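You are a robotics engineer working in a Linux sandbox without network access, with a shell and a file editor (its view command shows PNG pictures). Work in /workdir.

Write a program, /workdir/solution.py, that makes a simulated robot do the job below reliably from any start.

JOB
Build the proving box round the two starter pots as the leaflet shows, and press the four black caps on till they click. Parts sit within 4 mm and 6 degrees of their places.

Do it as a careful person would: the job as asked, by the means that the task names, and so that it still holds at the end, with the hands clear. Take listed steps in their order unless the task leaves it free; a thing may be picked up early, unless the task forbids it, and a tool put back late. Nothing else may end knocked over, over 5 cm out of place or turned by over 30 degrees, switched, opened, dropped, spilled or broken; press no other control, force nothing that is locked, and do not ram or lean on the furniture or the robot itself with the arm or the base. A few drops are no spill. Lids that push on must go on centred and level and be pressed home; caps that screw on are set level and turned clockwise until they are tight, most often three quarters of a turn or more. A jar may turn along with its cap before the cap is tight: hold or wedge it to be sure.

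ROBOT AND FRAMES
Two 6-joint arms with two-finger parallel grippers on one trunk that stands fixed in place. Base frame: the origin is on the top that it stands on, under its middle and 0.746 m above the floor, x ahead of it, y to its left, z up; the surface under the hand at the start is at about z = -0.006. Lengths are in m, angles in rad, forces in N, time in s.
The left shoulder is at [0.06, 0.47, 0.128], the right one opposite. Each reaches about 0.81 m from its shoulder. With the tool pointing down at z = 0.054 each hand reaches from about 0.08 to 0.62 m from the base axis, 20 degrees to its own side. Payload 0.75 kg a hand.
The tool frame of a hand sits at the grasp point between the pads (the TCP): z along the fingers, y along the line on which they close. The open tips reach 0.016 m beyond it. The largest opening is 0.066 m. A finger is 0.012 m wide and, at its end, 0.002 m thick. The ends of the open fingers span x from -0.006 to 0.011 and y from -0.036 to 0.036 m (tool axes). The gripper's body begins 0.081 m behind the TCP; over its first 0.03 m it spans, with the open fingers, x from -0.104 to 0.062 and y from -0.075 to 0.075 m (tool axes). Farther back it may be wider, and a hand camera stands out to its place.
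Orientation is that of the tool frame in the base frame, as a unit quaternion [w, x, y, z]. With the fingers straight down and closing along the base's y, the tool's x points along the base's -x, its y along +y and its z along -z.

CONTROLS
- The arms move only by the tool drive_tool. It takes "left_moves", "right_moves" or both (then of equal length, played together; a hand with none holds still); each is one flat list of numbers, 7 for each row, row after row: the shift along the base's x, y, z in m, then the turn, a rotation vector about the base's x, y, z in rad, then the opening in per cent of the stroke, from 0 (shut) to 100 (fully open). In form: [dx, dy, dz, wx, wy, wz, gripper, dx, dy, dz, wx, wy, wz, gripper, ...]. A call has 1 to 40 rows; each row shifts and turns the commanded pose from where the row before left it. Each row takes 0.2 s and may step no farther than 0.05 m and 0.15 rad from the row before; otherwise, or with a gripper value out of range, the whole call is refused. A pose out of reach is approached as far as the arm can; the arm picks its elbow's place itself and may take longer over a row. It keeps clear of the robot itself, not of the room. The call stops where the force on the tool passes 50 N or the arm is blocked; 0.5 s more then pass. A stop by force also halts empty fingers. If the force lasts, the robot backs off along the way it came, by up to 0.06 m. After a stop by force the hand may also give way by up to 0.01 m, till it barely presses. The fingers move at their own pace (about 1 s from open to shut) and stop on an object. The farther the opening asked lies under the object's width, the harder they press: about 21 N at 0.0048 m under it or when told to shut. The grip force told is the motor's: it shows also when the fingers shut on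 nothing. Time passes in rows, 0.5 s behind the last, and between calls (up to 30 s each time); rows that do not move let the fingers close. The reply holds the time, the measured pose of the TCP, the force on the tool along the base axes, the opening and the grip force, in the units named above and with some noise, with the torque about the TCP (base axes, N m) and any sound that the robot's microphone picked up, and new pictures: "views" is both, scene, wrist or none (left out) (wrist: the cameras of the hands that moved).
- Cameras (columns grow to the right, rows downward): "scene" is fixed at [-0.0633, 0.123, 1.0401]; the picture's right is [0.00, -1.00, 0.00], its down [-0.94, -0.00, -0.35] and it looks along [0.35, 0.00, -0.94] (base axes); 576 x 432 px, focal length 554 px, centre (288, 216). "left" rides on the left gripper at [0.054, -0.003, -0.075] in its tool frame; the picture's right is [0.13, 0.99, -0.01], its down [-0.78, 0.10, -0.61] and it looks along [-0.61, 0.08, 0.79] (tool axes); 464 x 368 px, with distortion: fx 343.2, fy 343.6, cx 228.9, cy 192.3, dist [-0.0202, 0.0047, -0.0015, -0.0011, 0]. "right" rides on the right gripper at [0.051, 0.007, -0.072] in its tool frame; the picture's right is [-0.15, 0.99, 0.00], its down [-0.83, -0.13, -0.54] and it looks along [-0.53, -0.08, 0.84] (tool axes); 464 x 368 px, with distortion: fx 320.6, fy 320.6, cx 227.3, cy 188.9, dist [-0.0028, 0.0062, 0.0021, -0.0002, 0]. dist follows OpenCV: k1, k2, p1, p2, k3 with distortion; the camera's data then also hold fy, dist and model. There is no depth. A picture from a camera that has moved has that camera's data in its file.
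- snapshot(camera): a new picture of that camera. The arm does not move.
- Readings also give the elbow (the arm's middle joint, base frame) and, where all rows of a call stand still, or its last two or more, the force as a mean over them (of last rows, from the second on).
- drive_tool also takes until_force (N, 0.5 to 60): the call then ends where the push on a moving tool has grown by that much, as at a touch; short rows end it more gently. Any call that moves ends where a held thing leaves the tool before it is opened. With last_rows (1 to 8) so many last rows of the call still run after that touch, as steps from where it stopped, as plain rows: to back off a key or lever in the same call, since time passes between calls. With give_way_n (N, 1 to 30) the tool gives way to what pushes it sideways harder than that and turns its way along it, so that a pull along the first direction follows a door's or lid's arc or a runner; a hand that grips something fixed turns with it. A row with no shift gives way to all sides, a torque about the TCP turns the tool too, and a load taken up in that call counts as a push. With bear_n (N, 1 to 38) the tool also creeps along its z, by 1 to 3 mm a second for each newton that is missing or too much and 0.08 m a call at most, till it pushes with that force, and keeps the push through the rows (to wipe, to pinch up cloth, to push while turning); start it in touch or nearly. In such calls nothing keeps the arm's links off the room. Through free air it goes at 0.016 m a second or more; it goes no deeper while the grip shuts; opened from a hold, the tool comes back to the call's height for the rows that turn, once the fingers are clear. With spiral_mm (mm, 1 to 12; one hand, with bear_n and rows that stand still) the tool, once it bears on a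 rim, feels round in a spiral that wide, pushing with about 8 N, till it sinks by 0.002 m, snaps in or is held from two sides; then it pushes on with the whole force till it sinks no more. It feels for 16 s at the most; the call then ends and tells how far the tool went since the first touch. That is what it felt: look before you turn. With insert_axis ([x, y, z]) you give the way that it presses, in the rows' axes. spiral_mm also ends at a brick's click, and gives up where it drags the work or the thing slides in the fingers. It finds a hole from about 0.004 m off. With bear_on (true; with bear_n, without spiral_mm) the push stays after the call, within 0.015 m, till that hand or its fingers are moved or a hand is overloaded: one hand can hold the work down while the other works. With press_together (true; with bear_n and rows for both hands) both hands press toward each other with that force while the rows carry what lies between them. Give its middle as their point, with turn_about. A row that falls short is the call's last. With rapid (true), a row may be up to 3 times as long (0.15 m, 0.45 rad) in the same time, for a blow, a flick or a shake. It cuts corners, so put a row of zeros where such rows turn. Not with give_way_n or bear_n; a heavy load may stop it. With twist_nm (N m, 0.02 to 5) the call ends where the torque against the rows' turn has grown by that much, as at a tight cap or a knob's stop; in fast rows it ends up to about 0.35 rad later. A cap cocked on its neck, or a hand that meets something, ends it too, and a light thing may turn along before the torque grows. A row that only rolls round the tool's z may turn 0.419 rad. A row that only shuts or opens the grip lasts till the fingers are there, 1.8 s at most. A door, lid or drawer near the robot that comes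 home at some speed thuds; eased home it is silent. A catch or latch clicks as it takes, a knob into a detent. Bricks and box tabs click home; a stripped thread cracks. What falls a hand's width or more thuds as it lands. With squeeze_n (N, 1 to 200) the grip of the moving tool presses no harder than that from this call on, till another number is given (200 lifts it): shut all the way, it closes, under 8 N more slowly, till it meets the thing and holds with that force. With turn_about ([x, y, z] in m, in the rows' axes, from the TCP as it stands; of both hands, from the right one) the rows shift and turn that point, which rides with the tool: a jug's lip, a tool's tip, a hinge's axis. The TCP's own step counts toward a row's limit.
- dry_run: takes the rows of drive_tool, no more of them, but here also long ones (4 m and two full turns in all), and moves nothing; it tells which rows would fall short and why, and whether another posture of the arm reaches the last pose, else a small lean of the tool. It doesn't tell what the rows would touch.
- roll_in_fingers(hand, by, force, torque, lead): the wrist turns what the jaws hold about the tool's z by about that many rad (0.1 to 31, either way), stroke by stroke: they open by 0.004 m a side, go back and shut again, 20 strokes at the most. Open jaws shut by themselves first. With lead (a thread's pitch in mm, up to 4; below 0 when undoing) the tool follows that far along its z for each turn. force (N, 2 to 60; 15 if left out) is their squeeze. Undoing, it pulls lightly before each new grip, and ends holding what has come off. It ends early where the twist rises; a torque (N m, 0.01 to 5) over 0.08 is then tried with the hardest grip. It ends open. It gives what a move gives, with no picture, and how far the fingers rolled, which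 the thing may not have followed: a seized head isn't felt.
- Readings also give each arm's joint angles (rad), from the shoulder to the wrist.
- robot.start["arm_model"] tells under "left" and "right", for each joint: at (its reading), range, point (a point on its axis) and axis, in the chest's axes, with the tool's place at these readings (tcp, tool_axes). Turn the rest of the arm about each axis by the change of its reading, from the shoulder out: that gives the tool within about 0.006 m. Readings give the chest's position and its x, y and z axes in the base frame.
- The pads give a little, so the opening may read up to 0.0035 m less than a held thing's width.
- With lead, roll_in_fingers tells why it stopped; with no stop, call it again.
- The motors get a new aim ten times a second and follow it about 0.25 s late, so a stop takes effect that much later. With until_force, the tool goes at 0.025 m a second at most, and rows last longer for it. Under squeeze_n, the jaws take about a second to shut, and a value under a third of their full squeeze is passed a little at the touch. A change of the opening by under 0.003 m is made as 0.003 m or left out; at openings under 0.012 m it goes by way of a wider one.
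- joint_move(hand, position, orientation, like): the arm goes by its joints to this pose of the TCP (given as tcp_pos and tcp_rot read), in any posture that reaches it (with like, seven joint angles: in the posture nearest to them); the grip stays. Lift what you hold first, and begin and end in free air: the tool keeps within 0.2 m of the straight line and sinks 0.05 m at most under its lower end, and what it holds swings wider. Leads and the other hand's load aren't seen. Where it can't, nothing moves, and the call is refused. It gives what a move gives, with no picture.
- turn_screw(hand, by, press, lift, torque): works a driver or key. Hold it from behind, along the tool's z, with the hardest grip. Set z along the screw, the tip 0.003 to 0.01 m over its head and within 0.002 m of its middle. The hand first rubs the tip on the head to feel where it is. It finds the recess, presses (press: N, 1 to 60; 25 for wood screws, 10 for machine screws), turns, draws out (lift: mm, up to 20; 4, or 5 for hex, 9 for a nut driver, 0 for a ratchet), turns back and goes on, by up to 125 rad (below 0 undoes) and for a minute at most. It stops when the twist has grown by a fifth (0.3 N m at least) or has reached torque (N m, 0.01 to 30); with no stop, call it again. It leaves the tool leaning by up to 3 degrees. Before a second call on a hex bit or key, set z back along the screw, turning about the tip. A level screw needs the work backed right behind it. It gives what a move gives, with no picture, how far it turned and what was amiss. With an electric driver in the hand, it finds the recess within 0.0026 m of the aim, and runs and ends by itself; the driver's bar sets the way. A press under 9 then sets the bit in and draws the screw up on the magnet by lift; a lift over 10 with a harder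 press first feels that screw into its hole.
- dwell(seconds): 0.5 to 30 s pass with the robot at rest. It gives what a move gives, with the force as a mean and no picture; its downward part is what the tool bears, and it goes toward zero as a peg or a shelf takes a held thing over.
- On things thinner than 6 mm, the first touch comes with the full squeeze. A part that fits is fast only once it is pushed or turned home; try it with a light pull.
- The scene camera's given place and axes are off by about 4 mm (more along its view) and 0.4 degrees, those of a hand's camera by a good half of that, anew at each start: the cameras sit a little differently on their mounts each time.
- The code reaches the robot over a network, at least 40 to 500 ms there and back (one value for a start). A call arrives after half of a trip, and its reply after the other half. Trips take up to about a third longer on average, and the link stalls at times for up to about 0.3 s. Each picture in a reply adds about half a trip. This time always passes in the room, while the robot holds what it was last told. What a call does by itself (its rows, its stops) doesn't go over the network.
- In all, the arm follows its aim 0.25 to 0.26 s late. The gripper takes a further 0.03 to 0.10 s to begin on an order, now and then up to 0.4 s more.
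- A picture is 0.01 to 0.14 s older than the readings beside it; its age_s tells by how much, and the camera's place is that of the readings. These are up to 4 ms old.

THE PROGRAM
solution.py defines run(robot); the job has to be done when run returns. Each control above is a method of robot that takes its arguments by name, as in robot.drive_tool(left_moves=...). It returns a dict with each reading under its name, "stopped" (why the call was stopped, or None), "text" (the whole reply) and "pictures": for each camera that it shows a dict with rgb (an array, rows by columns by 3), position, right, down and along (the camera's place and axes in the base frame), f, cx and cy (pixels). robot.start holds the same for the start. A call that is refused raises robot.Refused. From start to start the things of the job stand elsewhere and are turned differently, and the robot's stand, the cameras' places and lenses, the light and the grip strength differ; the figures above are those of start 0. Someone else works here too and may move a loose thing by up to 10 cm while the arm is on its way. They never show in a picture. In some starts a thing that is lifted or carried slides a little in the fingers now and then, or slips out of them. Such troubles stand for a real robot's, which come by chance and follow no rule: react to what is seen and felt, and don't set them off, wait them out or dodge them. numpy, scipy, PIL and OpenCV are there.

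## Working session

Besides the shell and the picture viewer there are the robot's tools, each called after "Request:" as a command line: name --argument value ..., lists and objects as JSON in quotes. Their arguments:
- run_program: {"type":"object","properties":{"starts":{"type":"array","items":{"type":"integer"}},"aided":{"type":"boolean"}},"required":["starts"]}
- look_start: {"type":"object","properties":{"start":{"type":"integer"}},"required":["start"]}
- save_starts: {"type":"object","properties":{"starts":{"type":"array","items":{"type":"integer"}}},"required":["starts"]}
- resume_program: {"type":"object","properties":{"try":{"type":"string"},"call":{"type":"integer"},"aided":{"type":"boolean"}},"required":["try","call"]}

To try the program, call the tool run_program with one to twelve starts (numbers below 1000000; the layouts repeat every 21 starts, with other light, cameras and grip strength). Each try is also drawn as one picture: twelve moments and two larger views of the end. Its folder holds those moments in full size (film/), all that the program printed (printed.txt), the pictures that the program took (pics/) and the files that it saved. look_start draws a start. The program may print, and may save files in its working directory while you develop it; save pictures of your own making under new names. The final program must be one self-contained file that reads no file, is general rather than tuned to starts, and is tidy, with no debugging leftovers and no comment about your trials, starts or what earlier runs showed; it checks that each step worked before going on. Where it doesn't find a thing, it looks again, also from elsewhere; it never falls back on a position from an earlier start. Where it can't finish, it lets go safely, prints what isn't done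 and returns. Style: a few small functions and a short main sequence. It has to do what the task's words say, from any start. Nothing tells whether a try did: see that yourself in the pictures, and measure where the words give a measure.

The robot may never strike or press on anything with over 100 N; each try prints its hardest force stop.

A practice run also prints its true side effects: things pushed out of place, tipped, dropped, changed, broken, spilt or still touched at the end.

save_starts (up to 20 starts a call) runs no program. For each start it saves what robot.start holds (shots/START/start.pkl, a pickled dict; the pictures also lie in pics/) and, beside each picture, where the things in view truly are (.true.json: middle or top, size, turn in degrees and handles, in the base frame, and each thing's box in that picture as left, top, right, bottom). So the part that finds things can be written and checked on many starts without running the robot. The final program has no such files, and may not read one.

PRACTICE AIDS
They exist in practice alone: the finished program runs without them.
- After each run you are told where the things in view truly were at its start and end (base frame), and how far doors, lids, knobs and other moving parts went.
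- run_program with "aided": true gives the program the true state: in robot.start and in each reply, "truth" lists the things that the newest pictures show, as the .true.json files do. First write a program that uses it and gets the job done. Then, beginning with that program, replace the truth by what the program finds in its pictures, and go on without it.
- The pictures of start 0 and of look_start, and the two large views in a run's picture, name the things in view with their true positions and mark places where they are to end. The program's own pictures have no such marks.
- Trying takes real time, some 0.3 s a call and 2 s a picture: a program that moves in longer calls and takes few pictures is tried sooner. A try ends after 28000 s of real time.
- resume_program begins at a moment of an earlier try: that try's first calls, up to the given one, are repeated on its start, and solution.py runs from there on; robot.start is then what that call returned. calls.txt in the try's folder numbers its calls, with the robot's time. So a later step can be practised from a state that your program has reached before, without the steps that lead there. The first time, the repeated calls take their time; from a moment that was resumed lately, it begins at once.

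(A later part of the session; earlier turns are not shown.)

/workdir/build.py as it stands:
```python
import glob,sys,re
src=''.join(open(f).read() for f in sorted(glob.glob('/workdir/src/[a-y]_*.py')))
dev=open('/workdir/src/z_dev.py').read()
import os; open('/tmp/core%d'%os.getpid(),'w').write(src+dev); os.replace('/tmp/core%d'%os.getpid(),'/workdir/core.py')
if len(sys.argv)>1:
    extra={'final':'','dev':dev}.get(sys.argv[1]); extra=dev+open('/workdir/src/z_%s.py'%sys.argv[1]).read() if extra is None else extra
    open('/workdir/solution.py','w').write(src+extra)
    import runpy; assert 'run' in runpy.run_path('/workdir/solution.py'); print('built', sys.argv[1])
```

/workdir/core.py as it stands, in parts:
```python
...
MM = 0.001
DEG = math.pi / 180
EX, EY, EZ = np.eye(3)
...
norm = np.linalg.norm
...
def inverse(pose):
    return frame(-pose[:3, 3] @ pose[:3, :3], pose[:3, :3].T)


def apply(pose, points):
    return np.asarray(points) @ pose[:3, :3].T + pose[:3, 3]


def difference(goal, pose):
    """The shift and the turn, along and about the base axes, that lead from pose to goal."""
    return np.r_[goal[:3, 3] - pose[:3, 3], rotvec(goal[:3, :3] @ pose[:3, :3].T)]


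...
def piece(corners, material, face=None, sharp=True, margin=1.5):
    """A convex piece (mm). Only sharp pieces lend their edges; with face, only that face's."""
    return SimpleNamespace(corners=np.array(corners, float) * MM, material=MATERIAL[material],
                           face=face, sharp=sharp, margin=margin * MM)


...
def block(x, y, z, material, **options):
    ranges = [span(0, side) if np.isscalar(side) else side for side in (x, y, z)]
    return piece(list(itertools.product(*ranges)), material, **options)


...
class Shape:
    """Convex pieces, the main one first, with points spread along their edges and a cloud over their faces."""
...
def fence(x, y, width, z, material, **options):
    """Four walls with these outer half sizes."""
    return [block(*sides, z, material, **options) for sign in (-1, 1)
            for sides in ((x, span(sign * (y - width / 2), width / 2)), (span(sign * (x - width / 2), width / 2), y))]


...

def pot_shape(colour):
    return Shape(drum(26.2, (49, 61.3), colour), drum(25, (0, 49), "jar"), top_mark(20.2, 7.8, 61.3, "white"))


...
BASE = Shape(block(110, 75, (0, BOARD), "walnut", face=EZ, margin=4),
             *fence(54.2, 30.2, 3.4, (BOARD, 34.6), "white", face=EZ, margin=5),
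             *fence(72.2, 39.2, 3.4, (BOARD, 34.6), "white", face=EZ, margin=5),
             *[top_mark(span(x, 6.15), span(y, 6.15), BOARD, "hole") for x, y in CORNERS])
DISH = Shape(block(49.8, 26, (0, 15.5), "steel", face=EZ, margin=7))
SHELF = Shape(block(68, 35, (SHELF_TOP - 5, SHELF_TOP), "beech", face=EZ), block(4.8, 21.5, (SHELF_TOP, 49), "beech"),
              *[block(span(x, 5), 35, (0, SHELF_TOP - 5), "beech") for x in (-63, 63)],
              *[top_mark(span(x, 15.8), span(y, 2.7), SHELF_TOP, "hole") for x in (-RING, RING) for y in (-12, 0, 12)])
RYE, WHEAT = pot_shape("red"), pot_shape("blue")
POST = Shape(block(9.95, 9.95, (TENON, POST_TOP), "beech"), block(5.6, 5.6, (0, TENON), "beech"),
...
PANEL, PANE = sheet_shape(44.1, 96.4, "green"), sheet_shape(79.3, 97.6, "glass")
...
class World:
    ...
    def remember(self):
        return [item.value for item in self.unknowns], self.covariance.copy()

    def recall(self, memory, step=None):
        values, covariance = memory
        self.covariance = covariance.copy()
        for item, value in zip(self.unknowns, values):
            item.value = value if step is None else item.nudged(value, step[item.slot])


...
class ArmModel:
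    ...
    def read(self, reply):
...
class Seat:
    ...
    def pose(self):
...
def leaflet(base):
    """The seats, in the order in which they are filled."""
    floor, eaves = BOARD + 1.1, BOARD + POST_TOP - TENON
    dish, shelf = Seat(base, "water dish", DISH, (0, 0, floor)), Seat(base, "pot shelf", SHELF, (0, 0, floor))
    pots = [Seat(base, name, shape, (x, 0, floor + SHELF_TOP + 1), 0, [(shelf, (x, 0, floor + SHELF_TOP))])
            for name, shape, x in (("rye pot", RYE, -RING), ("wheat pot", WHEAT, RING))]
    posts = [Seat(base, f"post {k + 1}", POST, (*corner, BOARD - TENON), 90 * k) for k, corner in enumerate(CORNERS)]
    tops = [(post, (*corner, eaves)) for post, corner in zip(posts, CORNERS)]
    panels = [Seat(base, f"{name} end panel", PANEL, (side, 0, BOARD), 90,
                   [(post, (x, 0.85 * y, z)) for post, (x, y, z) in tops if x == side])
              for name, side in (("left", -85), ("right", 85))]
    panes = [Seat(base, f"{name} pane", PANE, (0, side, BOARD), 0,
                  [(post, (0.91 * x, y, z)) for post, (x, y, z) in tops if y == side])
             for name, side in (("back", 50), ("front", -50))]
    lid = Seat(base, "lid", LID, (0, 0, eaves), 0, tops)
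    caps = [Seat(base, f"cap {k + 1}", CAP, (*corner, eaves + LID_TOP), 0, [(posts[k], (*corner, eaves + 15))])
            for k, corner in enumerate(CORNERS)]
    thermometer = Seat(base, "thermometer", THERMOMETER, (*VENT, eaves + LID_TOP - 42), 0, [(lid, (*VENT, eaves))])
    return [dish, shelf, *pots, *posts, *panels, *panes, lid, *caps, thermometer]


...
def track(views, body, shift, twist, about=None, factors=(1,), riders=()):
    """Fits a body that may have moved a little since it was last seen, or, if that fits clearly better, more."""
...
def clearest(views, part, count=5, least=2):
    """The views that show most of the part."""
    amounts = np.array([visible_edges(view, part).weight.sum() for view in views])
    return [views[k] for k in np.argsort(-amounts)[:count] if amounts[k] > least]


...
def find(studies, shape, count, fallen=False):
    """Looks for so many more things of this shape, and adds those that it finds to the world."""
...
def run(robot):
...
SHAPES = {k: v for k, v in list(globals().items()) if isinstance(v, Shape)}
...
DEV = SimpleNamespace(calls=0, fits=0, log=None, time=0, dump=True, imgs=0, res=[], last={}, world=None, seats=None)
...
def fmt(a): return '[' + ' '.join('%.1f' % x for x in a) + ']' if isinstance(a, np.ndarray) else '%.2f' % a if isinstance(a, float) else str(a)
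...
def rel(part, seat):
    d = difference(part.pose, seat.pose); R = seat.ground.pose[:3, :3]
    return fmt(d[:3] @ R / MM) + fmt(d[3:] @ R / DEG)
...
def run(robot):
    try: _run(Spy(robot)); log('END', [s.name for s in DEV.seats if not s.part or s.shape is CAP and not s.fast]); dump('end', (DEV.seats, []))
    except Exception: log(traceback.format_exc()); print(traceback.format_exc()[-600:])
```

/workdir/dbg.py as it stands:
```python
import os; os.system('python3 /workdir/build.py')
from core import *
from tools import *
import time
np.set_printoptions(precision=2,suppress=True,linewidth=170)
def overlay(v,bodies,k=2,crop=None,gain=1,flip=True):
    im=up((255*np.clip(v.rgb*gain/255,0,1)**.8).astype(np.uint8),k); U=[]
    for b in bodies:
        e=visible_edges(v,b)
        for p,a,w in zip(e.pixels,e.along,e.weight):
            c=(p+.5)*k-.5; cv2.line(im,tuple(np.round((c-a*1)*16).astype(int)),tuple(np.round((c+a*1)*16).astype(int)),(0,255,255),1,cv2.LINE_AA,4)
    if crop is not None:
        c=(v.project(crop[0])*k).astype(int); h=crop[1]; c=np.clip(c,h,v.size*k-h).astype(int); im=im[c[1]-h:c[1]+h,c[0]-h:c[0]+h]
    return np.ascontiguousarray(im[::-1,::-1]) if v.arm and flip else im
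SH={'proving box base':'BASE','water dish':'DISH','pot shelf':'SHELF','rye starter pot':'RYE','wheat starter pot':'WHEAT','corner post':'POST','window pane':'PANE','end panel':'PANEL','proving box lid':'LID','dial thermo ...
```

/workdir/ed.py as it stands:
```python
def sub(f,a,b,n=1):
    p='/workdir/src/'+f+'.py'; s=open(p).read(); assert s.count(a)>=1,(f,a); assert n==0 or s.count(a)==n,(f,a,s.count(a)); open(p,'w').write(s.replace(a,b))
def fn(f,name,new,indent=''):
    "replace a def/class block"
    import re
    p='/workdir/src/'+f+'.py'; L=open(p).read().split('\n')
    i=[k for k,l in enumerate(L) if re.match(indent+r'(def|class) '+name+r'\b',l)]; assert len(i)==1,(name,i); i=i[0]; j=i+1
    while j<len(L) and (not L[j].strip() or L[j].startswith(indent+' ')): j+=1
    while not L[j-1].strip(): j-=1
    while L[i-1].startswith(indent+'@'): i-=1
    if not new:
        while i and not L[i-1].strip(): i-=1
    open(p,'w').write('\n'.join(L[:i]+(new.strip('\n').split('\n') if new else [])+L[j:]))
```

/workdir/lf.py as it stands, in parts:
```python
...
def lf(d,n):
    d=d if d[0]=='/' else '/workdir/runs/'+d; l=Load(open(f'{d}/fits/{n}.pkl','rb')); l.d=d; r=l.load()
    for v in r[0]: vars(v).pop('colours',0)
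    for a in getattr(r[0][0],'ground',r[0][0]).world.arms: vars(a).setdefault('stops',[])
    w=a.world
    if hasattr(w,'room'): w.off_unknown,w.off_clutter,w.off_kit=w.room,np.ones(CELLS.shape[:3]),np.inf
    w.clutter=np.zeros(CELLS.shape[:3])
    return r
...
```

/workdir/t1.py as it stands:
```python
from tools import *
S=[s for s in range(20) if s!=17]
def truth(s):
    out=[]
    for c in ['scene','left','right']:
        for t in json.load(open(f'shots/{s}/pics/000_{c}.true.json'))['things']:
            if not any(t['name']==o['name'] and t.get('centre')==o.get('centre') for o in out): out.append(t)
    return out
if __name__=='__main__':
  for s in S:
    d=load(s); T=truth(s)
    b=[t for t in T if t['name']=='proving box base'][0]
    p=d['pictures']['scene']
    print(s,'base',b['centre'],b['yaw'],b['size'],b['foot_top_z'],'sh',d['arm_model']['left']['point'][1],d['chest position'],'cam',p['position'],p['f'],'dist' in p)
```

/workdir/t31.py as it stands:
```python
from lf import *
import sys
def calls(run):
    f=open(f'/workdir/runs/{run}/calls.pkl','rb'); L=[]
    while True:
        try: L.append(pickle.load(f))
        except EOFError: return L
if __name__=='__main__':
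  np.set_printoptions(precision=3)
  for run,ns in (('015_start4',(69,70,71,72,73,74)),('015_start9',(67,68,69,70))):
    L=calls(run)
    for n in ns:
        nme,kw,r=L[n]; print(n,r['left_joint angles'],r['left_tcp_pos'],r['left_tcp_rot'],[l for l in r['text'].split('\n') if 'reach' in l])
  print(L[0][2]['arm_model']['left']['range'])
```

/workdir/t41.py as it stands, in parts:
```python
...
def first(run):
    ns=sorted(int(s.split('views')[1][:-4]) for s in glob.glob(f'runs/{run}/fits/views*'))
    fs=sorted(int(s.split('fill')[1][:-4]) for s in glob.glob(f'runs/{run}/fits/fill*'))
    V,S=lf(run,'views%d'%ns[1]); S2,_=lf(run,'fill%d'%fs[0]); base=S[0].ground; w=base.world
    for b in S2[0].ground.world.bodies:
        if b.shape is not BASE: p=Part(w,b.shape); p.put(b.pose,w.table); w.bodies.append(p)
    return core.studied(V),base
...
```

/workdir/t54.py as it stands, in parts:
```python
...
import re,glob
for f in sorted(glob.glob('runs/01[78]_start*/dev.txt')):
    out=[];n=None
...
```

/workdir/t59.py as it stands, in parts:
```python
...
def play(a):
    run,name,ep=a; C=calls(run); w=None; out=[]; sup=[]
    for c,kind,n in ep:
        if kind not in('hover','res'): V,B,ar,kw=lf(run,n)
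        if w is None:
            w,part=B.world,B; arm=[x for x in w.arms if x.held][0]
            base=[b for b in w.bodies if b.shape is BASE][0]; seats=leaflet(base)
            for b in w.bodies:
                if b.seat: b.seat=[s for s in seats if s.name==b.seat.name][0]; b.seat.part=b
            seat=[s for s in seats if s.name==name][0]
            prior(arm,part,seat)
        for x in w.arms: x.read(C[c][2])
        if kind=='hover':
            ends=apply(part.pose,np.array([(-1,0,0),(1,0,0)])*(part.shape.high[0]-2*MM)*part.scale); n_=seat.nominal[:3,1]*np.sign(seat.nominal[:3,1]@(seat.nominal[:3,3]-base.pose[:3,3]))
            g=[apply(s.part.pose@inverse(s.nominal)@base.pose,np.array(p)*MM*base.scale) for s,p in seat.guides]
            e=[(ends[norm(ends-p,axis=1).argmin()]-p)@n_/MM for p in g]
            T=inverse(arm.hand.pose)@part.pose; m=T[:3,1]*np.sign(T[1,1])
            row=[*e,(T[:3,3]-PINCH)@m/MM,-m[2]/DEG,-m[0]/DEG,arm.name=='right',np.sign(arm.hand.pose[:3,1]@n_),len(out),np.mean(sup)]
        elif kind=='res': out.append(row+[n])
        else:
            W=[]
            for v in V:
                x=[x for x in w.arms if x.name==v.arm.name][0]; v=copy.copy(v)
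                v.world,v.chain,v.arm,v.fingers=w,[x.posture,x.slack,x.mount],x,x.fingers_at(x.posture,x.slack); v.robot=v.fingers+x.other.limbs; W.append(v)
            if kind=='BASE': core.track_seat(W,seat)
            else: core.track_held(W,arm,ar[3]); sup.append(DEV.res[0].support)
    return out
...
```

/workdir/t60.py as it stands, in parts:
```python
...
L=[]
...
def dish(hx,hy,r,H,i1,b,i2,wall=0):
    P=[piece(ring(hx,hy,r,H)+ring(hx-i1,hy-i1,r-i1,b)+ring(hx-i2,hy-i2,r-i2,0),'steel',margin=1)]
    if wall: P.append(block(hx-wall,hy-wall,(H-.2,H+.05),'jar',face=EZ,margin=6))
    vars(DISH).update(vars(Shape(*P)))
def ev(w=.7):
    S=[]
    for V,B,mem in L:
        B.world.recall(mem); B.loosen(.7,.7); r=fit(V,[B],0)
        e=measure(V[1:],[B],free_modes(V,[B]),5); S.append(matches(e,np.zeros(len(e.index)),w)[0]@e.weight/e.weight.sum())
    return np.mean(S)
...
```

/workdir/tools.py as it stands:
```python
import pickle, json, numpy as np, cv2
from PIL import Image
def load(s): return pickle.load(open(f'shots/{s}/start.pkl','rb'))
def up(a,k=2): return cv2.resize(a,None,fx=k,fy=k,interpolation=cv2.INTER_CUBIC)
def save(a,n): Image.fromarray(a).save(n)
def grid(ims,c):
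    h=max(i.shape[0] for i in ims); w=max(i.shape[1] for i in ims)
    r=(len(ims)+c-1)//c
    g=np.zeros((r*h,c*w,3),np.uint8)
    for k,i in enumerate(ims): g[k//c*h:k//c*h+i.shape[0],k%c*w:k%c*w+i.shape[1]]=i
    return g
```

```bash
cd /workdir && python3 - <<'E'
from t1 import truth
import numpy as np
R=[]
for n in (0,1,3,4,5,6,9,10,11,12,13):
    T=truth(n); T=list(T.values()) if isinstance(T,dict) else T
    s=[t for t in T if 'base' in t['name']][0]['size'][0]/.22
    R+=[np.array(t['size'])/s*1000 for t in T if 'dish' in t['name']]
print(np.mean(R,0),len(R))
from t60 import *
for p in([50.8,26.6,7.5,16.5,1,1,2.5],[50.8,26.6,7.5,16.5,1,1,2.5,1.8],[50.5,26.5,7.5,16,.7,1,2.5,1.8],[50,26,7.5,16,0,1.5,1.5],[50,26,7.5,16,0,1.5,1.5,1.8]): dish(*p); print(p,ev())
dish(50.8,26.6,7.5,16.5,1,1,2.5); ev()
save(grid([overlay(V[1],[B],3,(B.middle,225),1.2) for V,B,m in L[::8]],3),'/tmp/o.png')
E
```

```text
[99.7152382  52.13759756 17.01229568] 11
[50.8, 26.6, 7.5, 16.5, 1, 1, 2.5] 0.6648307405520355
[50.8, 26.6, 7.5, 16.5, 1, 1, 2.5, 1.8] 0.5676570340570721
[50.5, 26.5, 7.5, 16, 0.7, 1, 2.5, 1.8] 0.5760372323790998
[50, 26, 7.5, 16, 0, 1.5, 1.5] 0.6445762313125781
[50, 26, 7.5, 16, 0, 1.5, 1.5, 1.8] 0.587391966368039
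```

View /tmp/o.png

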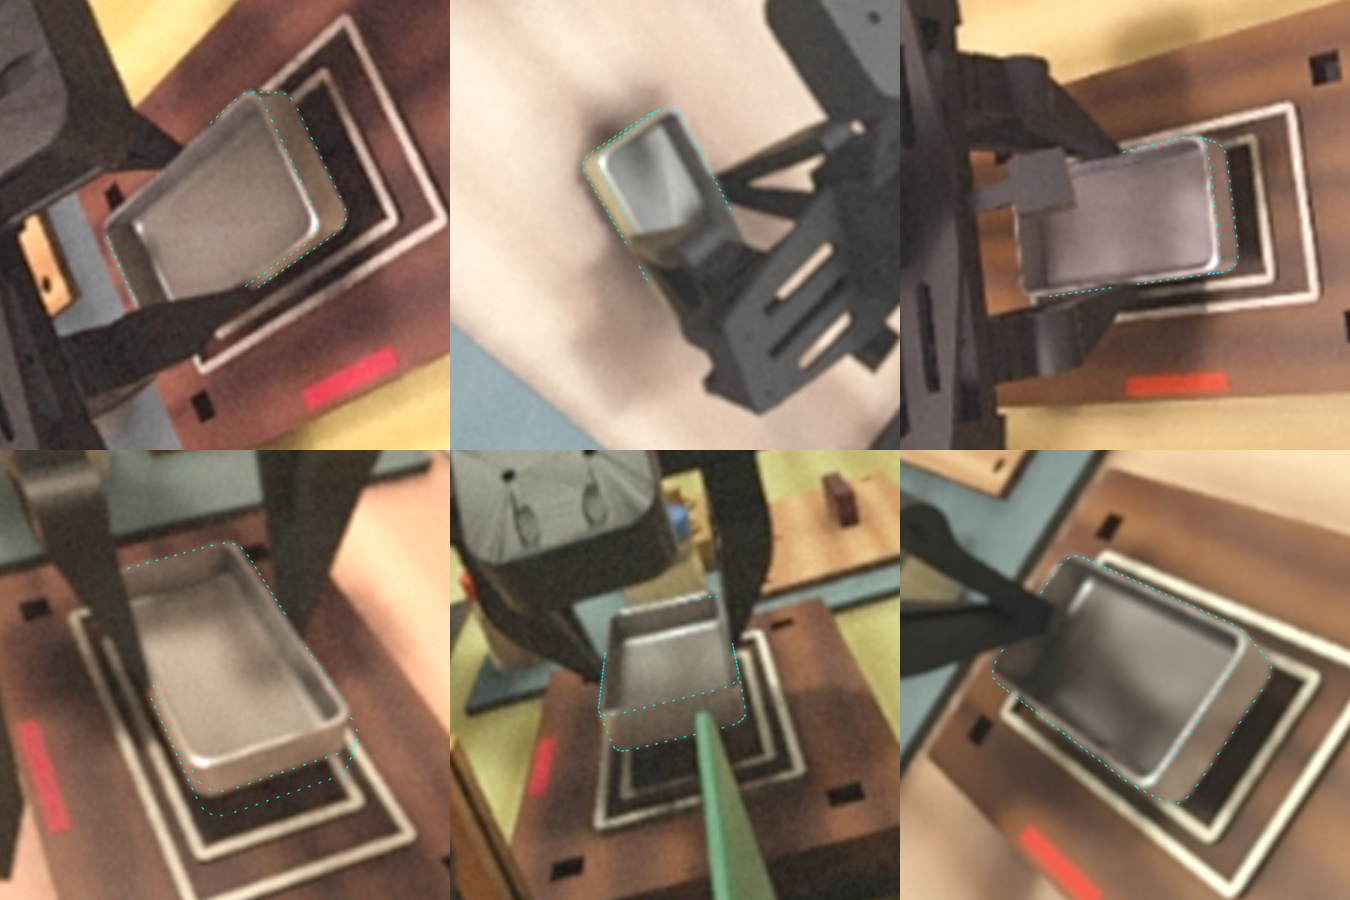

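```bash
cd /workdir && python3 - <<'E'
from ed import *
sub('b_shapes','''def pot_shape(colour):''','''def dish_shape():
    corners = [(x * (42.7 + radius * math.cos(angle)), y * (18.7 + radius * math.sin(angle)), z)
               for radius, z in ((5.8, 0), (7.3, 1.3), (7.5, 16.6))
               for x in (-1, 1) for y in (-1, 1) for angle in np.linspace(0, np.pi / 2, 4)]
    return Shape(piece(corners, "steel", margin=1))


def pot_shape(colour):''')
sub('b_shapes','DISH = Shape(block(49.8, 26, (0, 15.5), "steel", face=EZ, margin=7))\n','')
sub('b_shapes','RYE, WHEAT = pot_shape("red"), pot_shape("blue")','DISH, RYE, WHEAT = dish_shape(), pot_shape("red"), pot_shape("blue")')
E
python3 build.py; cat t41.py | head -20; cat t1.py | head -20; ls runs/01[578]*/fits/views* | grep -c .
```

```text
from t31 import *
import glob,re
def first(run):
    ns=sorted(int(s.split('views')[1][:-4]) for s in glob.glob(f'runs/{run}/fits/views*'))
    fs=sorted(int(s.split('fill')[1][:-4]) for s in glob.glob(f'runs/{run}/fits/fill*'))
    V,S=lf(run,'views%d'%ns[1]); S2,_=lf(run,'fill%d'%fs[0]); base=S[0].ground; w=base.world
    for b in S2[0].ground.world.bodies:
        if b.shape is not BASE: p=Part(w,b.shape); p.put(b.pose,w.table); w.bodies.append(p)
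    return core.studied(V),base
if __name__=='__main__':
  ims=[]
  for s in sys.argv[1:]:
    studies,base=first('017_start'+s); w=base.world
    kit=[b for b in w.bodies]; votes=np.zeros(CELLS.shape[:3]); 
    G=np.moveaxis(np.mgrid[:240,:452,:1],0,-1)[:,:,0]*CELL/4+(-.09-.375*CELL,-.84-.375*CELL,0); col=[]
    for st in studies:
        st.hide([],0); numbers,shown=st.look_up(CELLS)
        votes+=shown*np.where(st.view.covered(kit,15).ravel(),-.6,np.where(st.bare,-1.3,1))[numbers]
        n,sh=st.look_up(G); col.append(np.where(sh[...,None],st.view.rgb.reshape(-1,3)[n],np.nan).astype(np.float16))
    mos=np.nan_to_num(np.nanmedian(col,0)).astype(np.uint8); row=[mos]
from tools import *
S=[s for s in range(20) if s!=17]
def truth(s):
    out=[]
    for c in ['scene','left','right']:
        for t in json.load(open(f'shots/{s}/pics/000_{c}.true.json'))['things']:
            if not any(t['name']==o['name'] and t.get('centre')==o.get('centre') for o in out): out.append(t)
    return out
if __name__=='__main__':
  for s in S:
    d=load(s); T=truth(s)
    b=[t for t in T if t['name']=='proving box base'][0]
    p=d['pictures']['scene']
    print(s,'base',b['centre'],b['yaw'],b['size'],b['foot_top_z'],'sh',d['arm_model']['left']['point'][1],d['chest position'],'cam',p['position'],p['f'],'dist' in p)
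56
```

```bash
cd /workdir && cat > t61.py <<'E'
from t41 import *
from t1 import truth
import multiprocessing as mp
NM={DISH:'dish',PANEL:'end panel',PANE:'window pane'}
def one(run):
    studies,base=first(run); w=base.world; T=truth(int(run.split('start')[1])%21); s=run[4:]
    for shape in [SHAPES[k] for k in sys.argv[1].split(',')]:
        old=[b for b in w.bodies if b.shape is shape]; w.bodies=[b for b in w.bodies if b.shape is not shape]
        F=core.find(studies,shape,1 if shape is DISH else 2); s+=' '+str(sorted(DEV.ways)[::-1][:len(old)+1])
        for p in F:
            t=min([t for t in T if NM[shape] in t['name']] or [dict(centre=old[0].middle,tilt=-1)],key=lambda t:norm(t['centre']-p.middle))
            c=apply(p.pose,(shape.low+shape.high)/2*p.scale)
            s+=' %s t%.0f/%d'%(fmt((c-t['centre'])/MM),math.acos(p.pose[2,2]*.99999)/DEG,t['tilt'])
    return s
if len(sys.argv)>2: exec(sys.argv[2])
with mp.Pool(2,maxtasksperchild=1) as P:
    for s in P.imap(one,[f[5:] for f in sorted(glob.glob('runs/01[78]_start*')) if glob.glob(f+'/fits/views*')]): print(s,flush=True)
E
time python3 t61.py DISH,PANEL,PANE
```

```text
start11 [58, 36] [0.6 1.1 -0.8] t4/0 [59, 58, 38] [1.0 2.3 2.4] t3/2 [0.7 2.5 2.1] t2/2 [53, 53, 45] [1.6 1.3 1.4] t3/2 [0.9 2.5 4.5] t4/2
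start12 [52, 41] [-6.7 -1.0 -0.8] t2/0 [56, 55, 34] [-3.9 1.5 0.4] t2/2 [-3.2 2.2 1.1] t2/2 [56, 41, 38] [-5.5 1.9 0.8] t3/2 [-5.3 2.2 2.7] t3/2
start14 [61, 36] [-0.9 4.0 -2.3] t2/0 [64, 63, 32] [1.1 3.7 1.3] t2/2 [0.2 3.9 1.9] t2/2 [54, 50, 39] [1.4 5.3 1.5] t1/2 [0.0 5.2 -0.0] t2/2
start15 [48, 37] [2.4 1.5 -6.3] t11/16 [64, 64, 32] [1.6 -1.9 -1.5] t2/2 [0.5 -1.7 -1.0] t1/2 [52, 50, 40] [1.1 -1.7 0.1] t3/2 [0.7 -0.9 0.1] t2/2
start19 [59, 37] [-1.4 2.6 0.4] t4/0 [60, 58, 28] [1.7 1.5 -1.5] t2/2 [1.1 2.9 -1.4] t2/2 [58, 50, 48] [4.8 3.5 0.2] t1/2 [2.1 1.8 0.2] t3/2
start4 [56, 35] [3.4 3.6 -6.3] t3/0 [60, 57, 36] [2.3 -1.1 -1.8] t2/2 [3.3 -0.8 -1.2] t2/2 [64, 56, 38] [3.5 -1.7 -2.4] t6/7 [2.3 -1.9 -2.5] t3/3
start5 [56, 41] [0.8 2.2 -3.7] t4/0 [56, 54, 33] [1.8 1.4 -0.1] t2/2 [1.7 1.0 0.2] t2/2 [53, 53, 39] [2.1 0.9 0.2] t3/2 [2.0 2.1 -0.5] t2/2
start6 [51, 30] [-0.0 -0.5 0.7] t2/0 [59, 56, 39] [0.8 2.5 2.1] t3/2 [0.9 2.8 3.3] t3/2 [53, 45, 37] [0.1 2.0 3.3] t3/2 [0.5 1.5 0.2] t3/2
start8 [51, 38] [3.9 1.5 -4.8] t10/8 [60, 60, 38] [-2.5 -4.2 -5.2] t2/2 [-1.5 -3.7 -2.7] t2/2 [56, 42, 31] [-0.7 -5.0 -4.7] t2/2 [-1.9 -5.4 -1.8] t3/2
start9 [57, 32] [-10.9 2.8 -3.7] t2/0 [63, 59, 42] [-4.8 2.5 0.6] t2/2 [-4.3 2.4 0.6] t2/2 [62, 55, 45] [-5.1 3.8 0.5] t2/2 [-5.1 1.6 -0.6] t3/2multiprocessing.pool.RemoteTraceback: 
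"""
Traceback (most recent call last):
  File "/workdir/t61.py", line 6, in one
    studies,base=first(run); w=base.world; T=truth(int(run.split('start')[1])%21); s=run[4:]
                                             ~~~~~^^^^^^^^^^^^^^^^^^^^^^^^^^^^^^^
  File "/workdir/t1.py", line 6, in truth
    for t in json.load(open(f'shots/{s}/pics/000_{c}.true.json'))['things']:
                       ~~~~^^^^^^^^^^^^^^^^^^^^^^^^^^^^^^^^^^^^^
FileNotFoundError: [Errno 2] No such file or directory: 'shots/20/pics/000_scene.true.json'
"""

The above exception was the direct cause of the following exception:

Traceback (most recent call last):
  File "/workdir/t61.py", line 17, in <module>
    for s in P.imap(one,[f[5:] for f in sorted(glob.glob('runs/01[78]_start*')) if glob.glob(f+'/fits/views*')]): print(s,flush=True)
             ~~~~~~^^^^^^^^^^^^^^^^^^^^^^^^^^^^^^^^^^^^^^^^^^^^^^^^^^^^^^^^^^^^^^^^^^^^^^^^^^^^^^^^^^^^^^^^^^^^^
FileNotFoundError: [Errno 2] No such file or directory: 'shots/20/pics/000_scene.true.json'

real	0m53.446s
user	1m39.547s
sys	0m1.326s
```

```bash
cd /workdir && sed -i "s/T=truth(int(run.split('start')\[1\])%21)/n=int(run.split('start')[1])%21; T=truth(n) if n!=20 else []/" t61.py && python3 t61.py DISH,PANEL,PANE | tail -9
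```

```text
start20 [56, 40] [1.5 0.7 2.2] t3/-1 [62, 57, 37] [-0.4 -0.0 1.3] t2/-1 [14.8 124.4 1.7] t2/-1 [57, 56, 42] [59.3 -7.1 0.1] t3/-1 [-0.4 -0.3 -0.4] t2/-1
start22 [54, 40] [6.2 -1.5 -2.4] t4/0 [55, 53, 35] [-2.3 -2.4 -0.2] t2/2 [-0.5 -3.0 -1.0] t2/2 [51, 51, 38] [2.1 -3.5 -0.9] t2/2 [-1.5 -4.8 -1.1] t2/2
start23 [48, 37] [-2.3 1.9 -6.5] t8/13 [56, 55, 39] [-2.1 0.2 0.5] t2/2 [-2.0 0.9 0.6] t2/2 [60, 48, 35] [-2.6 -0.1 0.1] t2/2 [-3.2 0.0 0.9] t3/2
start24 [62, 39] [-6.1 -0.5 1.8] t1/0 [62, 56, 34] [-6.2 1.6 2.3] t2/2 [-5.9 1.8 3.0] t2/2 [46, 45, 38] [-5.5 0.8 2.9] t3/2 [-6.4 -0.3 4.9] t1/2
start27 [55, 53] [-0.5 -0.5 -0.5] t3/0 [61, 56, 37] [0.7 2.9 5.5] t3/2 [0.7 1.9 4.5] t3/2 [58, 55, 34] [-0.3 2.2 3.4] t3/2 [-0.6 1.8 1.7] t2/2
start28 [52, 39] [-0.3 -0.3 -6.5] t8/9 [57, 56, 38] [-0.6 -2.6 0.1] t2/2 [-0.4 -2.3 -0.5] t2/2 [50, 40, 30] [-0.3 -2.2 0.7] t3/2 [-0.8 -3.3 2.4] t4/2
start37 [57, 41] [0.1 -1.3 -1.1] t1/0 [60, 59, 31] [-2.2 -1.2 3.1] t3/2 [-2.5 -1.1 2.5] t2/2 [58, 51, 40] [-2.8 -1.0 -1.6] t3/2 [-3.0 -0.4 -1.3] t2/2
start39 [56, 37] [-3.0 0.6 -9.9] t8/7 [63, 57, 35] [-0.4 -3.2 -4.7] t2/2 [-0.9 -1.7 -2.0] t2/2 [58, 51, 36] [0.8 -2.3 -6.4] t2/2 [0.7 -3.2 -5.9] t3/2
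start40 [52, 36] [0.0 2.2 -2.3] t7/0 [63, 62, 34] [0.9 1.1 0.5] t2/2 [0.8 1.9 -0.0] t2/2 [57, 50, 38] [1.8 3.1 0.5] t3/2 [0.7 1.6 -1.3] t3/2
```

```bash
cd /workdir && cat > t62.py <<'E'
from t41 import *
ims=[]
for run in sys.argv[1:]:
    studies,base=first(run); w=base.world; w.bodies=[b for b in w.bodies if b.shape is not DISH]
    p,=core.find(studies,DISH,1)
    ims+=[overlay(v,[p],2,(p.middle,135),1.2) for v in clearest([s.view for s in studies],p)]
save(grid(ims,5),'/tmp/o.png')
E
python3 t62.py 018_start23 018_start40 017_start15
```

```text
(no output)
```

View /tmp/o.png

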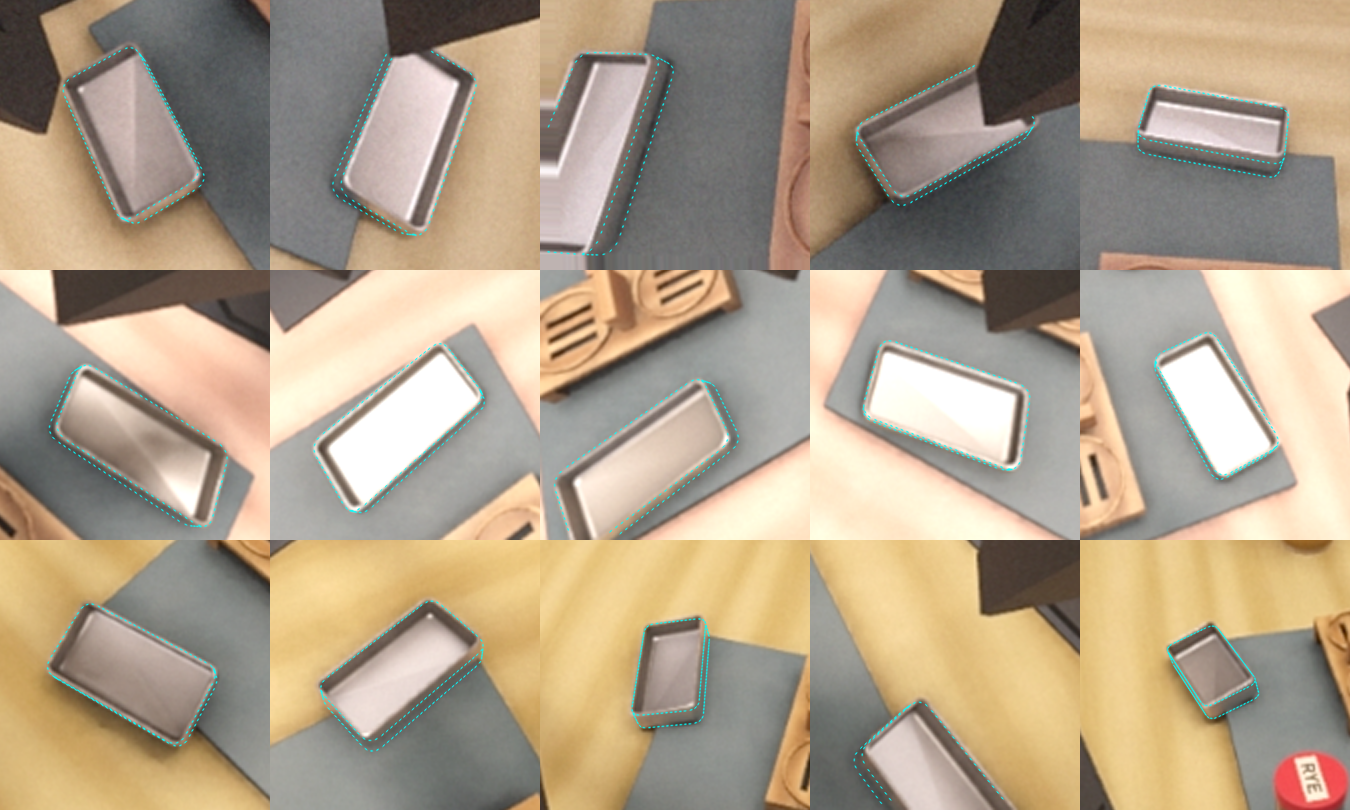

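```bash
cd /workdir && cat > t63.py <<'E'
from t60 import *
def hollow(hx,hy,w,H,f,b):
    vars(DISH).update(vars(Shape(block(hx,hy,(b,f),'steel',margin=7),*fence(hx,hy,w,(f,H),'steel',margin=7))))
if __name__=='__main__':
    p=np.array([50,26,1.7,16.7,3,.7]); hollow(*p)
    for k,(V,B,mem) in enumerate(L):
        B.world.recall(mem); core.track(V,B,1,1,None,(1,4)); L[k]=(V,B,B.world.remember())
    best=ev(); print(best)
    for st in(1,.5):
      for k,d in enumerate((.3,.3,.3,.6,.6,.6)):
        for s in(1,-1):
            moved=0
            while True:
                q=p.copy(); q[k]+=s*d*st
                hollow(*q); e=ev()
                if e>best+.001: best,p,moved=e,q,1
                else: break
            if moved: break
      print(p,best,flush=True)
E
time python3 t63.py
```

```text
0.5645517945027182
[49.4 26.   2.3 16.7  1.8  1.3] 0.5940426274810132
[49.4  26.15  2.3  16.7   1.8   1.3 ] 0.5951567606015543
real	1m35.437s
user	1m32.771s
sys	0m0.477s
```

```bash
cd /workdir && H="vars(DISH).update(vars(Shape(block(49.7,26.1,(1,2),'steel',margin=7),*fence(49.7,26.1,2.1,(2,16.7),'steel',margin=7))))"; python3 t61.py DISH "$H"; sed -i 's/^ims=\[\]/ims=[]; exec(os.environ.get("X",""))/' t62.py; X="$H" python3 t62.py 018_start23 018_start40 017_start15
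```

```text
start11 [57, 37] [0.4 0.8 0.7] t2/0
start12 [53, 29] [-6.3 -1.9 -0.5] t1/0
start14 [62, 30] [-1.0 3.4 -0.7] t1/0
start15 [51, 29] [1.3 1.0 -5.4] t15/16
start19 [53, 34] [-1.1 3.7 -3.4] t1/0
start4 [54, 36] [3.4 4.4 -6.8] t0/0
start5 [55, 33] [0.9 1.9 -2.8] t2/0
start6 [55, 33] [0.1 -0.6 1.2] t2/0
start8 [58, 30] [3.4 1.5 -2.8] t8/8
start9 [56, 22] [-11.1 4.7 -4.5] t1/0
start20 [52, 34] [2.2 1.8 5.0] t1/-1
start22 [53, 32] [6.2 -1.7 -2.2] t2/0
start23 [49, 33] [-1.5 1.1 -3.1] t6/13
start24 [56, 33] [-5.6 -0.4 -1.1] t1/0
start27 [56, 41] [-0.9 -0.5 0.3] t3/0
start28 [56, 31] [-0.2 -2.1 -4.4] t8/9
start37 [57, 34] [0.5 -1.3 -0.4] t1/0
start39 [57, 35] [-2.8 0.6 -8.5] t4/7
start40 [50, 23] [-0.8 3.9 -2.2] t2/0
```

View /tmp/o.png

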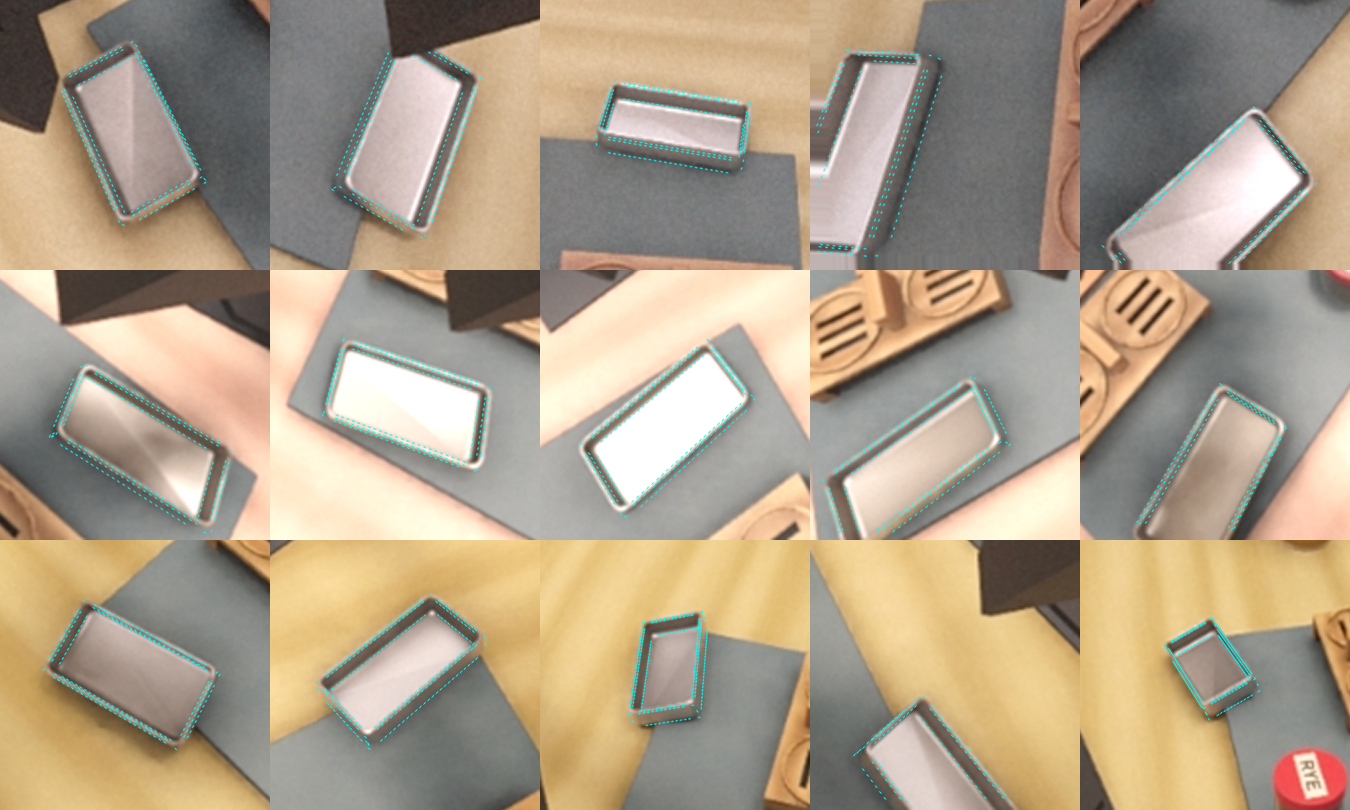

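```bash
cd /workdir && python3 - <<'E'
from ed import *
fn('b_shapes','dish_shape','')
sub('b_shapes','DISH, RYE, WHEAT = dish_shape(), pot','RYE, WHEAT = pot')
sub('b_shapes','SHELF = Shape(','DISH = Shape(block(49.7, 26.1, (0.7, 2), "steel", margin=7), *fence(49.7, 26.1, 2.1, (2, 16.7), "steel", margin=7))\nSHELF = Shape(')
s=open('t59.py').read()
s=s.replace("        if kind=='hover':\n","        if kind=='hover' and not seat.guides: row=[run,rel(part,min((SimpleNamespace(pose=seat.pose@a,ground=base) for a in part.alike),key=lambda s:norm(difference(s.pose,part.pose)))),fmt(np.array(sup)*100),fmt((inverse(arm.hand.pose)@part.pose)[1,:3]/DEG)]; sup=[]\n        elif kind=='hover':\n")
open('t59.py','w').write(s)
E
python3 build.py; python3 t59.py "
def prior(arm,part,seat): part.loosen((1,0,2),(3,0,0),arm.hand.pose@frame(PINCH))
with mp.Pool(2) as P:
    for r in sum(P.map(play,list(episodes('dish')),1),[]): print(*r)
"; python3 - <<'E'
from lf import *
import re,glob
for f in sorted(glob.glob('runs/01[578]_start*/dev.txt')):
    m=re.search(r'fit#(\d+) DISH .*\n.*FINAL water dish ok',open(f).read())
    if m:
        V,B,a,kw=lf(f[5:-8],m[1]); core.track(V,B,*a,**kw); base=[b for b in B.world.bodies if b.shape is BASE][0]
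        print(fmt((inverse(base.pose)@B.pose)[:3,3]/MM/B.scale),'%d'%(100*DEV.res[0].support),end=' ')
E
```

```text
015_start0 [0.5 0.9 7.9][1.3 0.0 0.1] [48.7 60.0 63.0] [-0.1 57.2 -2.8] True
015_start10 [-0.7 0.8 9.2][-0.2 1.2 -0.4] [48.5 46.3 59.5] [-0.1 -57.3 0.1] True
015_start13 [1.3 -0.0 8.5][1.2 -0.0 0.0] [61.1 56.1 57.4] [0.1 57.3 -1.3] False
015_start13 [0.6 0.3 7.0][0.2 0.3 0.1] [59.5 69.3] [0.2 57.3 -1.2] True
015_start6 [0.0 -0.0 5.6][-1.5 3.1 0.5] [53.1 43.4 44.7] [0.9 57.3 0.4] True
015_start8 [0.6 0.2 10.2][0.2 -0.9 0.2] [49.9 53.8 47.9] [0.9 -57.3 0.6] False
015_start8 [0.4 -0.1 5.3][0.4 -2.1 0.8] [54.5 60.5 63.3] [0.8 -57.3 0.6] False
015_start8 [-0.4 -0.5 7.7][-0.3 -1.4 1.1] [49.5 64.9] [0.7 -57.3 0.6] True
017_start11 [0.2 1.2 6.7][3.7 -0.1 0.2] [65.9 55.4 56.6] [0.3 57.2 -2.3] True
017_start12 [-0.4 -0.1 5.6][-0.3 0.1 -0.0] [49.6 50.6 51.7] [0.3 -57.3 -1.2] True
017_start14 [0.0 0.7 7.3][0.5 0.8 0.3] [51.7 58.3 62.4] [0.0 -57.3 0.4] True
017_start15 [0.7 0.1 7.3][-1.6 -0.8 0.4] [57.7 51.1 64.8] [0.3 57.2 -3.1] True
017_start19 [1.1 0.6 6.3][-2.5 -2.9 -0.6] [57.8 66.0 65.1 70.9] [57.3 -0.2 -0.4] False
017_start19 [1.8 -0.4 9.2][0.7 -0.9 0.1] [52.3 58.8] [57.3 -0.1 -0.2] True
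017_start4 [0.5 0.4 8.6][-0.1 0.2 -0.1] [54.6 57.3 58.0] [-0.0 57.3 1.7] True
017_start5 [-0.0 0.9 8.8][0.6 0.3 -0.1] [54.0 58.6 62.3] [0.0 57.2 -3.8] True
017_start6 [-2.3 0.0 8.5][-3.2 -3.0 0.7] [52.5 46.8 49.8] [1.1 57.3 -0.0] True
017_start8 [-0.2 -0.2 7.4][-1.5 -0.2 0.4] [53.1 51.9 43.4] [0.0 -57.3 1.5] True
017_start9 [0.1 0.8 7.2][-1.1 -0.9 0.4] [54.5 61.4 56.0 74.5 75.6] [-0.7 -57.3 0.1] True
018_start20 [0.2 0.1 5.5][-0.2 0.7 -0.1] [47.8 31.9 50.1] [0.1 57.3 -0.8] True
018_start22 [5.6 0.7 7.2][-0.5 -2.0 -0.3] [45.5 46.3 42.2] [1.0 -57.2 2.9] True
018_start23 [5.3 -2.2 8.3][-12.2 -2.3 -0.9] [37.5 38.5 53.2] [0.8 -55.9 -12.5] False
018_start23 [0.8 -2.0 4.9][-11.3 -1.9 2.3] [54.8 66.7 65.7] [0.6 -55.8 -13.0] False
018_start23 [2.3 -1.3 4.7][-9.2 -3.5 2.7] [48.7 65.7] [-0.2 -55.9 -12.5] False
018_start23 [1.5 -1.8 6.2][-8.2 0.4 3.5] [38.9 72.7] [-0.3 -56.2 -11.3] False
018_start23 [1.0 -1.5 6.3][-7.6 0.5 3.2] [56.3 62.5] [-0.4 -56.2 -11.0] False
018_start23 [1.2 0.2 6.3][-9.4 0.7 1.3] [47.9 75.1 70.4] [-0.3 -56.3 -10.8] False
018_start23 [-0.5 -0.0 5.3][-10.9 -0.5 0.9] [51.6 73.4] [-0.3 -56.3 -10.4] True
018_start24 [0.5 0.3 7.6][-0.4 0.2 -0.0] [50.5 57.8 61.9] [0.3 -57.3 0.8] True
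018_start27 [0.5 -0.2 7.8][-0.8 -0.3 -0.4] [54.8 54.3 49.4] [-0.5 57.3 2.2] True
018_start28 [0.7 0.5 8.3][0.7 -0.2 -0.1] [57.7 60.8 57.7] [-0.0 57.3 -2.2] True
018_start37 [1.7 0.3 8.9][-2.7 -0.2 -0.0] [53.1 61.2 60.9] [57.3 -0.8 -0.0] True
018_start39 [0.6 0.6 8.1][-1.1 1.0 -0.2] [61.7 58.3 65.9] [57.3 -0.1 0.8] True
018_start40 [1.4 0.7 7.6][-0.8 0.5 -0.3] [49.7 60.8 62.3] [-0.1 -57.3 0.8] True
[-0.3 -0.2 29.5] 51 [-0.3 -1.1 30.4] 58 [0.5 -0.5 30.2] 73 [0.2 2.9 29.1] 48 [-1.0 0.3 31.4] 58 [0.8 1.0 30.4] 62 [0.4 -0.9 29.8] 52 [-0.1 0.4 29.9] 58 [0.2 2.6 29.2] 51 [-0.6 -0.9 30.1] 66 [-0.0 -0.5 30.0] 58 [0.2 -0.5 30.2] 54 [0.9 0.1 30.7] 51 [0.3 0.3 29.3] 55 [-0.7 0.4 30.4] 60 [-0.9 -0.8 31.6] 53 [0.8 0.1 30.8] 58 Traceback (most recent call last):
  File "<stdin>", line 6, in <module>
IndexError: list index out of range
```

```bash
cd /workdir && python3 - <<'E'
from lf import *
import re,glob
ims=[]
for run,pat in(('018_start22',r'fit#(\d+) DISH .*\n.*lined'),('017_start6',r'fit#(\d+) DISH .*\n.*lined'),('015_start6',r'fit#(\d+) DISH .*\n.*FINAL water dish ok'),('017_start15',r'fit#(\d+) DISH .*\n.*FINAL water dish ok')):
    m=re.search(pat,open(f'runs/{run}/dev.txt').read())
    V,B,a,kw=lf(run,m[1]); core.track(V,B,*a,**kw); print(['%d'%(100*r.support) for r in DEV.res])
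    ims+=[overlay(V[0],[B],1,None,1.2),overlay(V[1],[B],3,(B.middle,185),1.2)]
save(grid(ims,4),'/tmp/o.png')
E
```

```text
['41', '42', '48']
['36', '44', '48']
['44', '56']
['60', '64']
```

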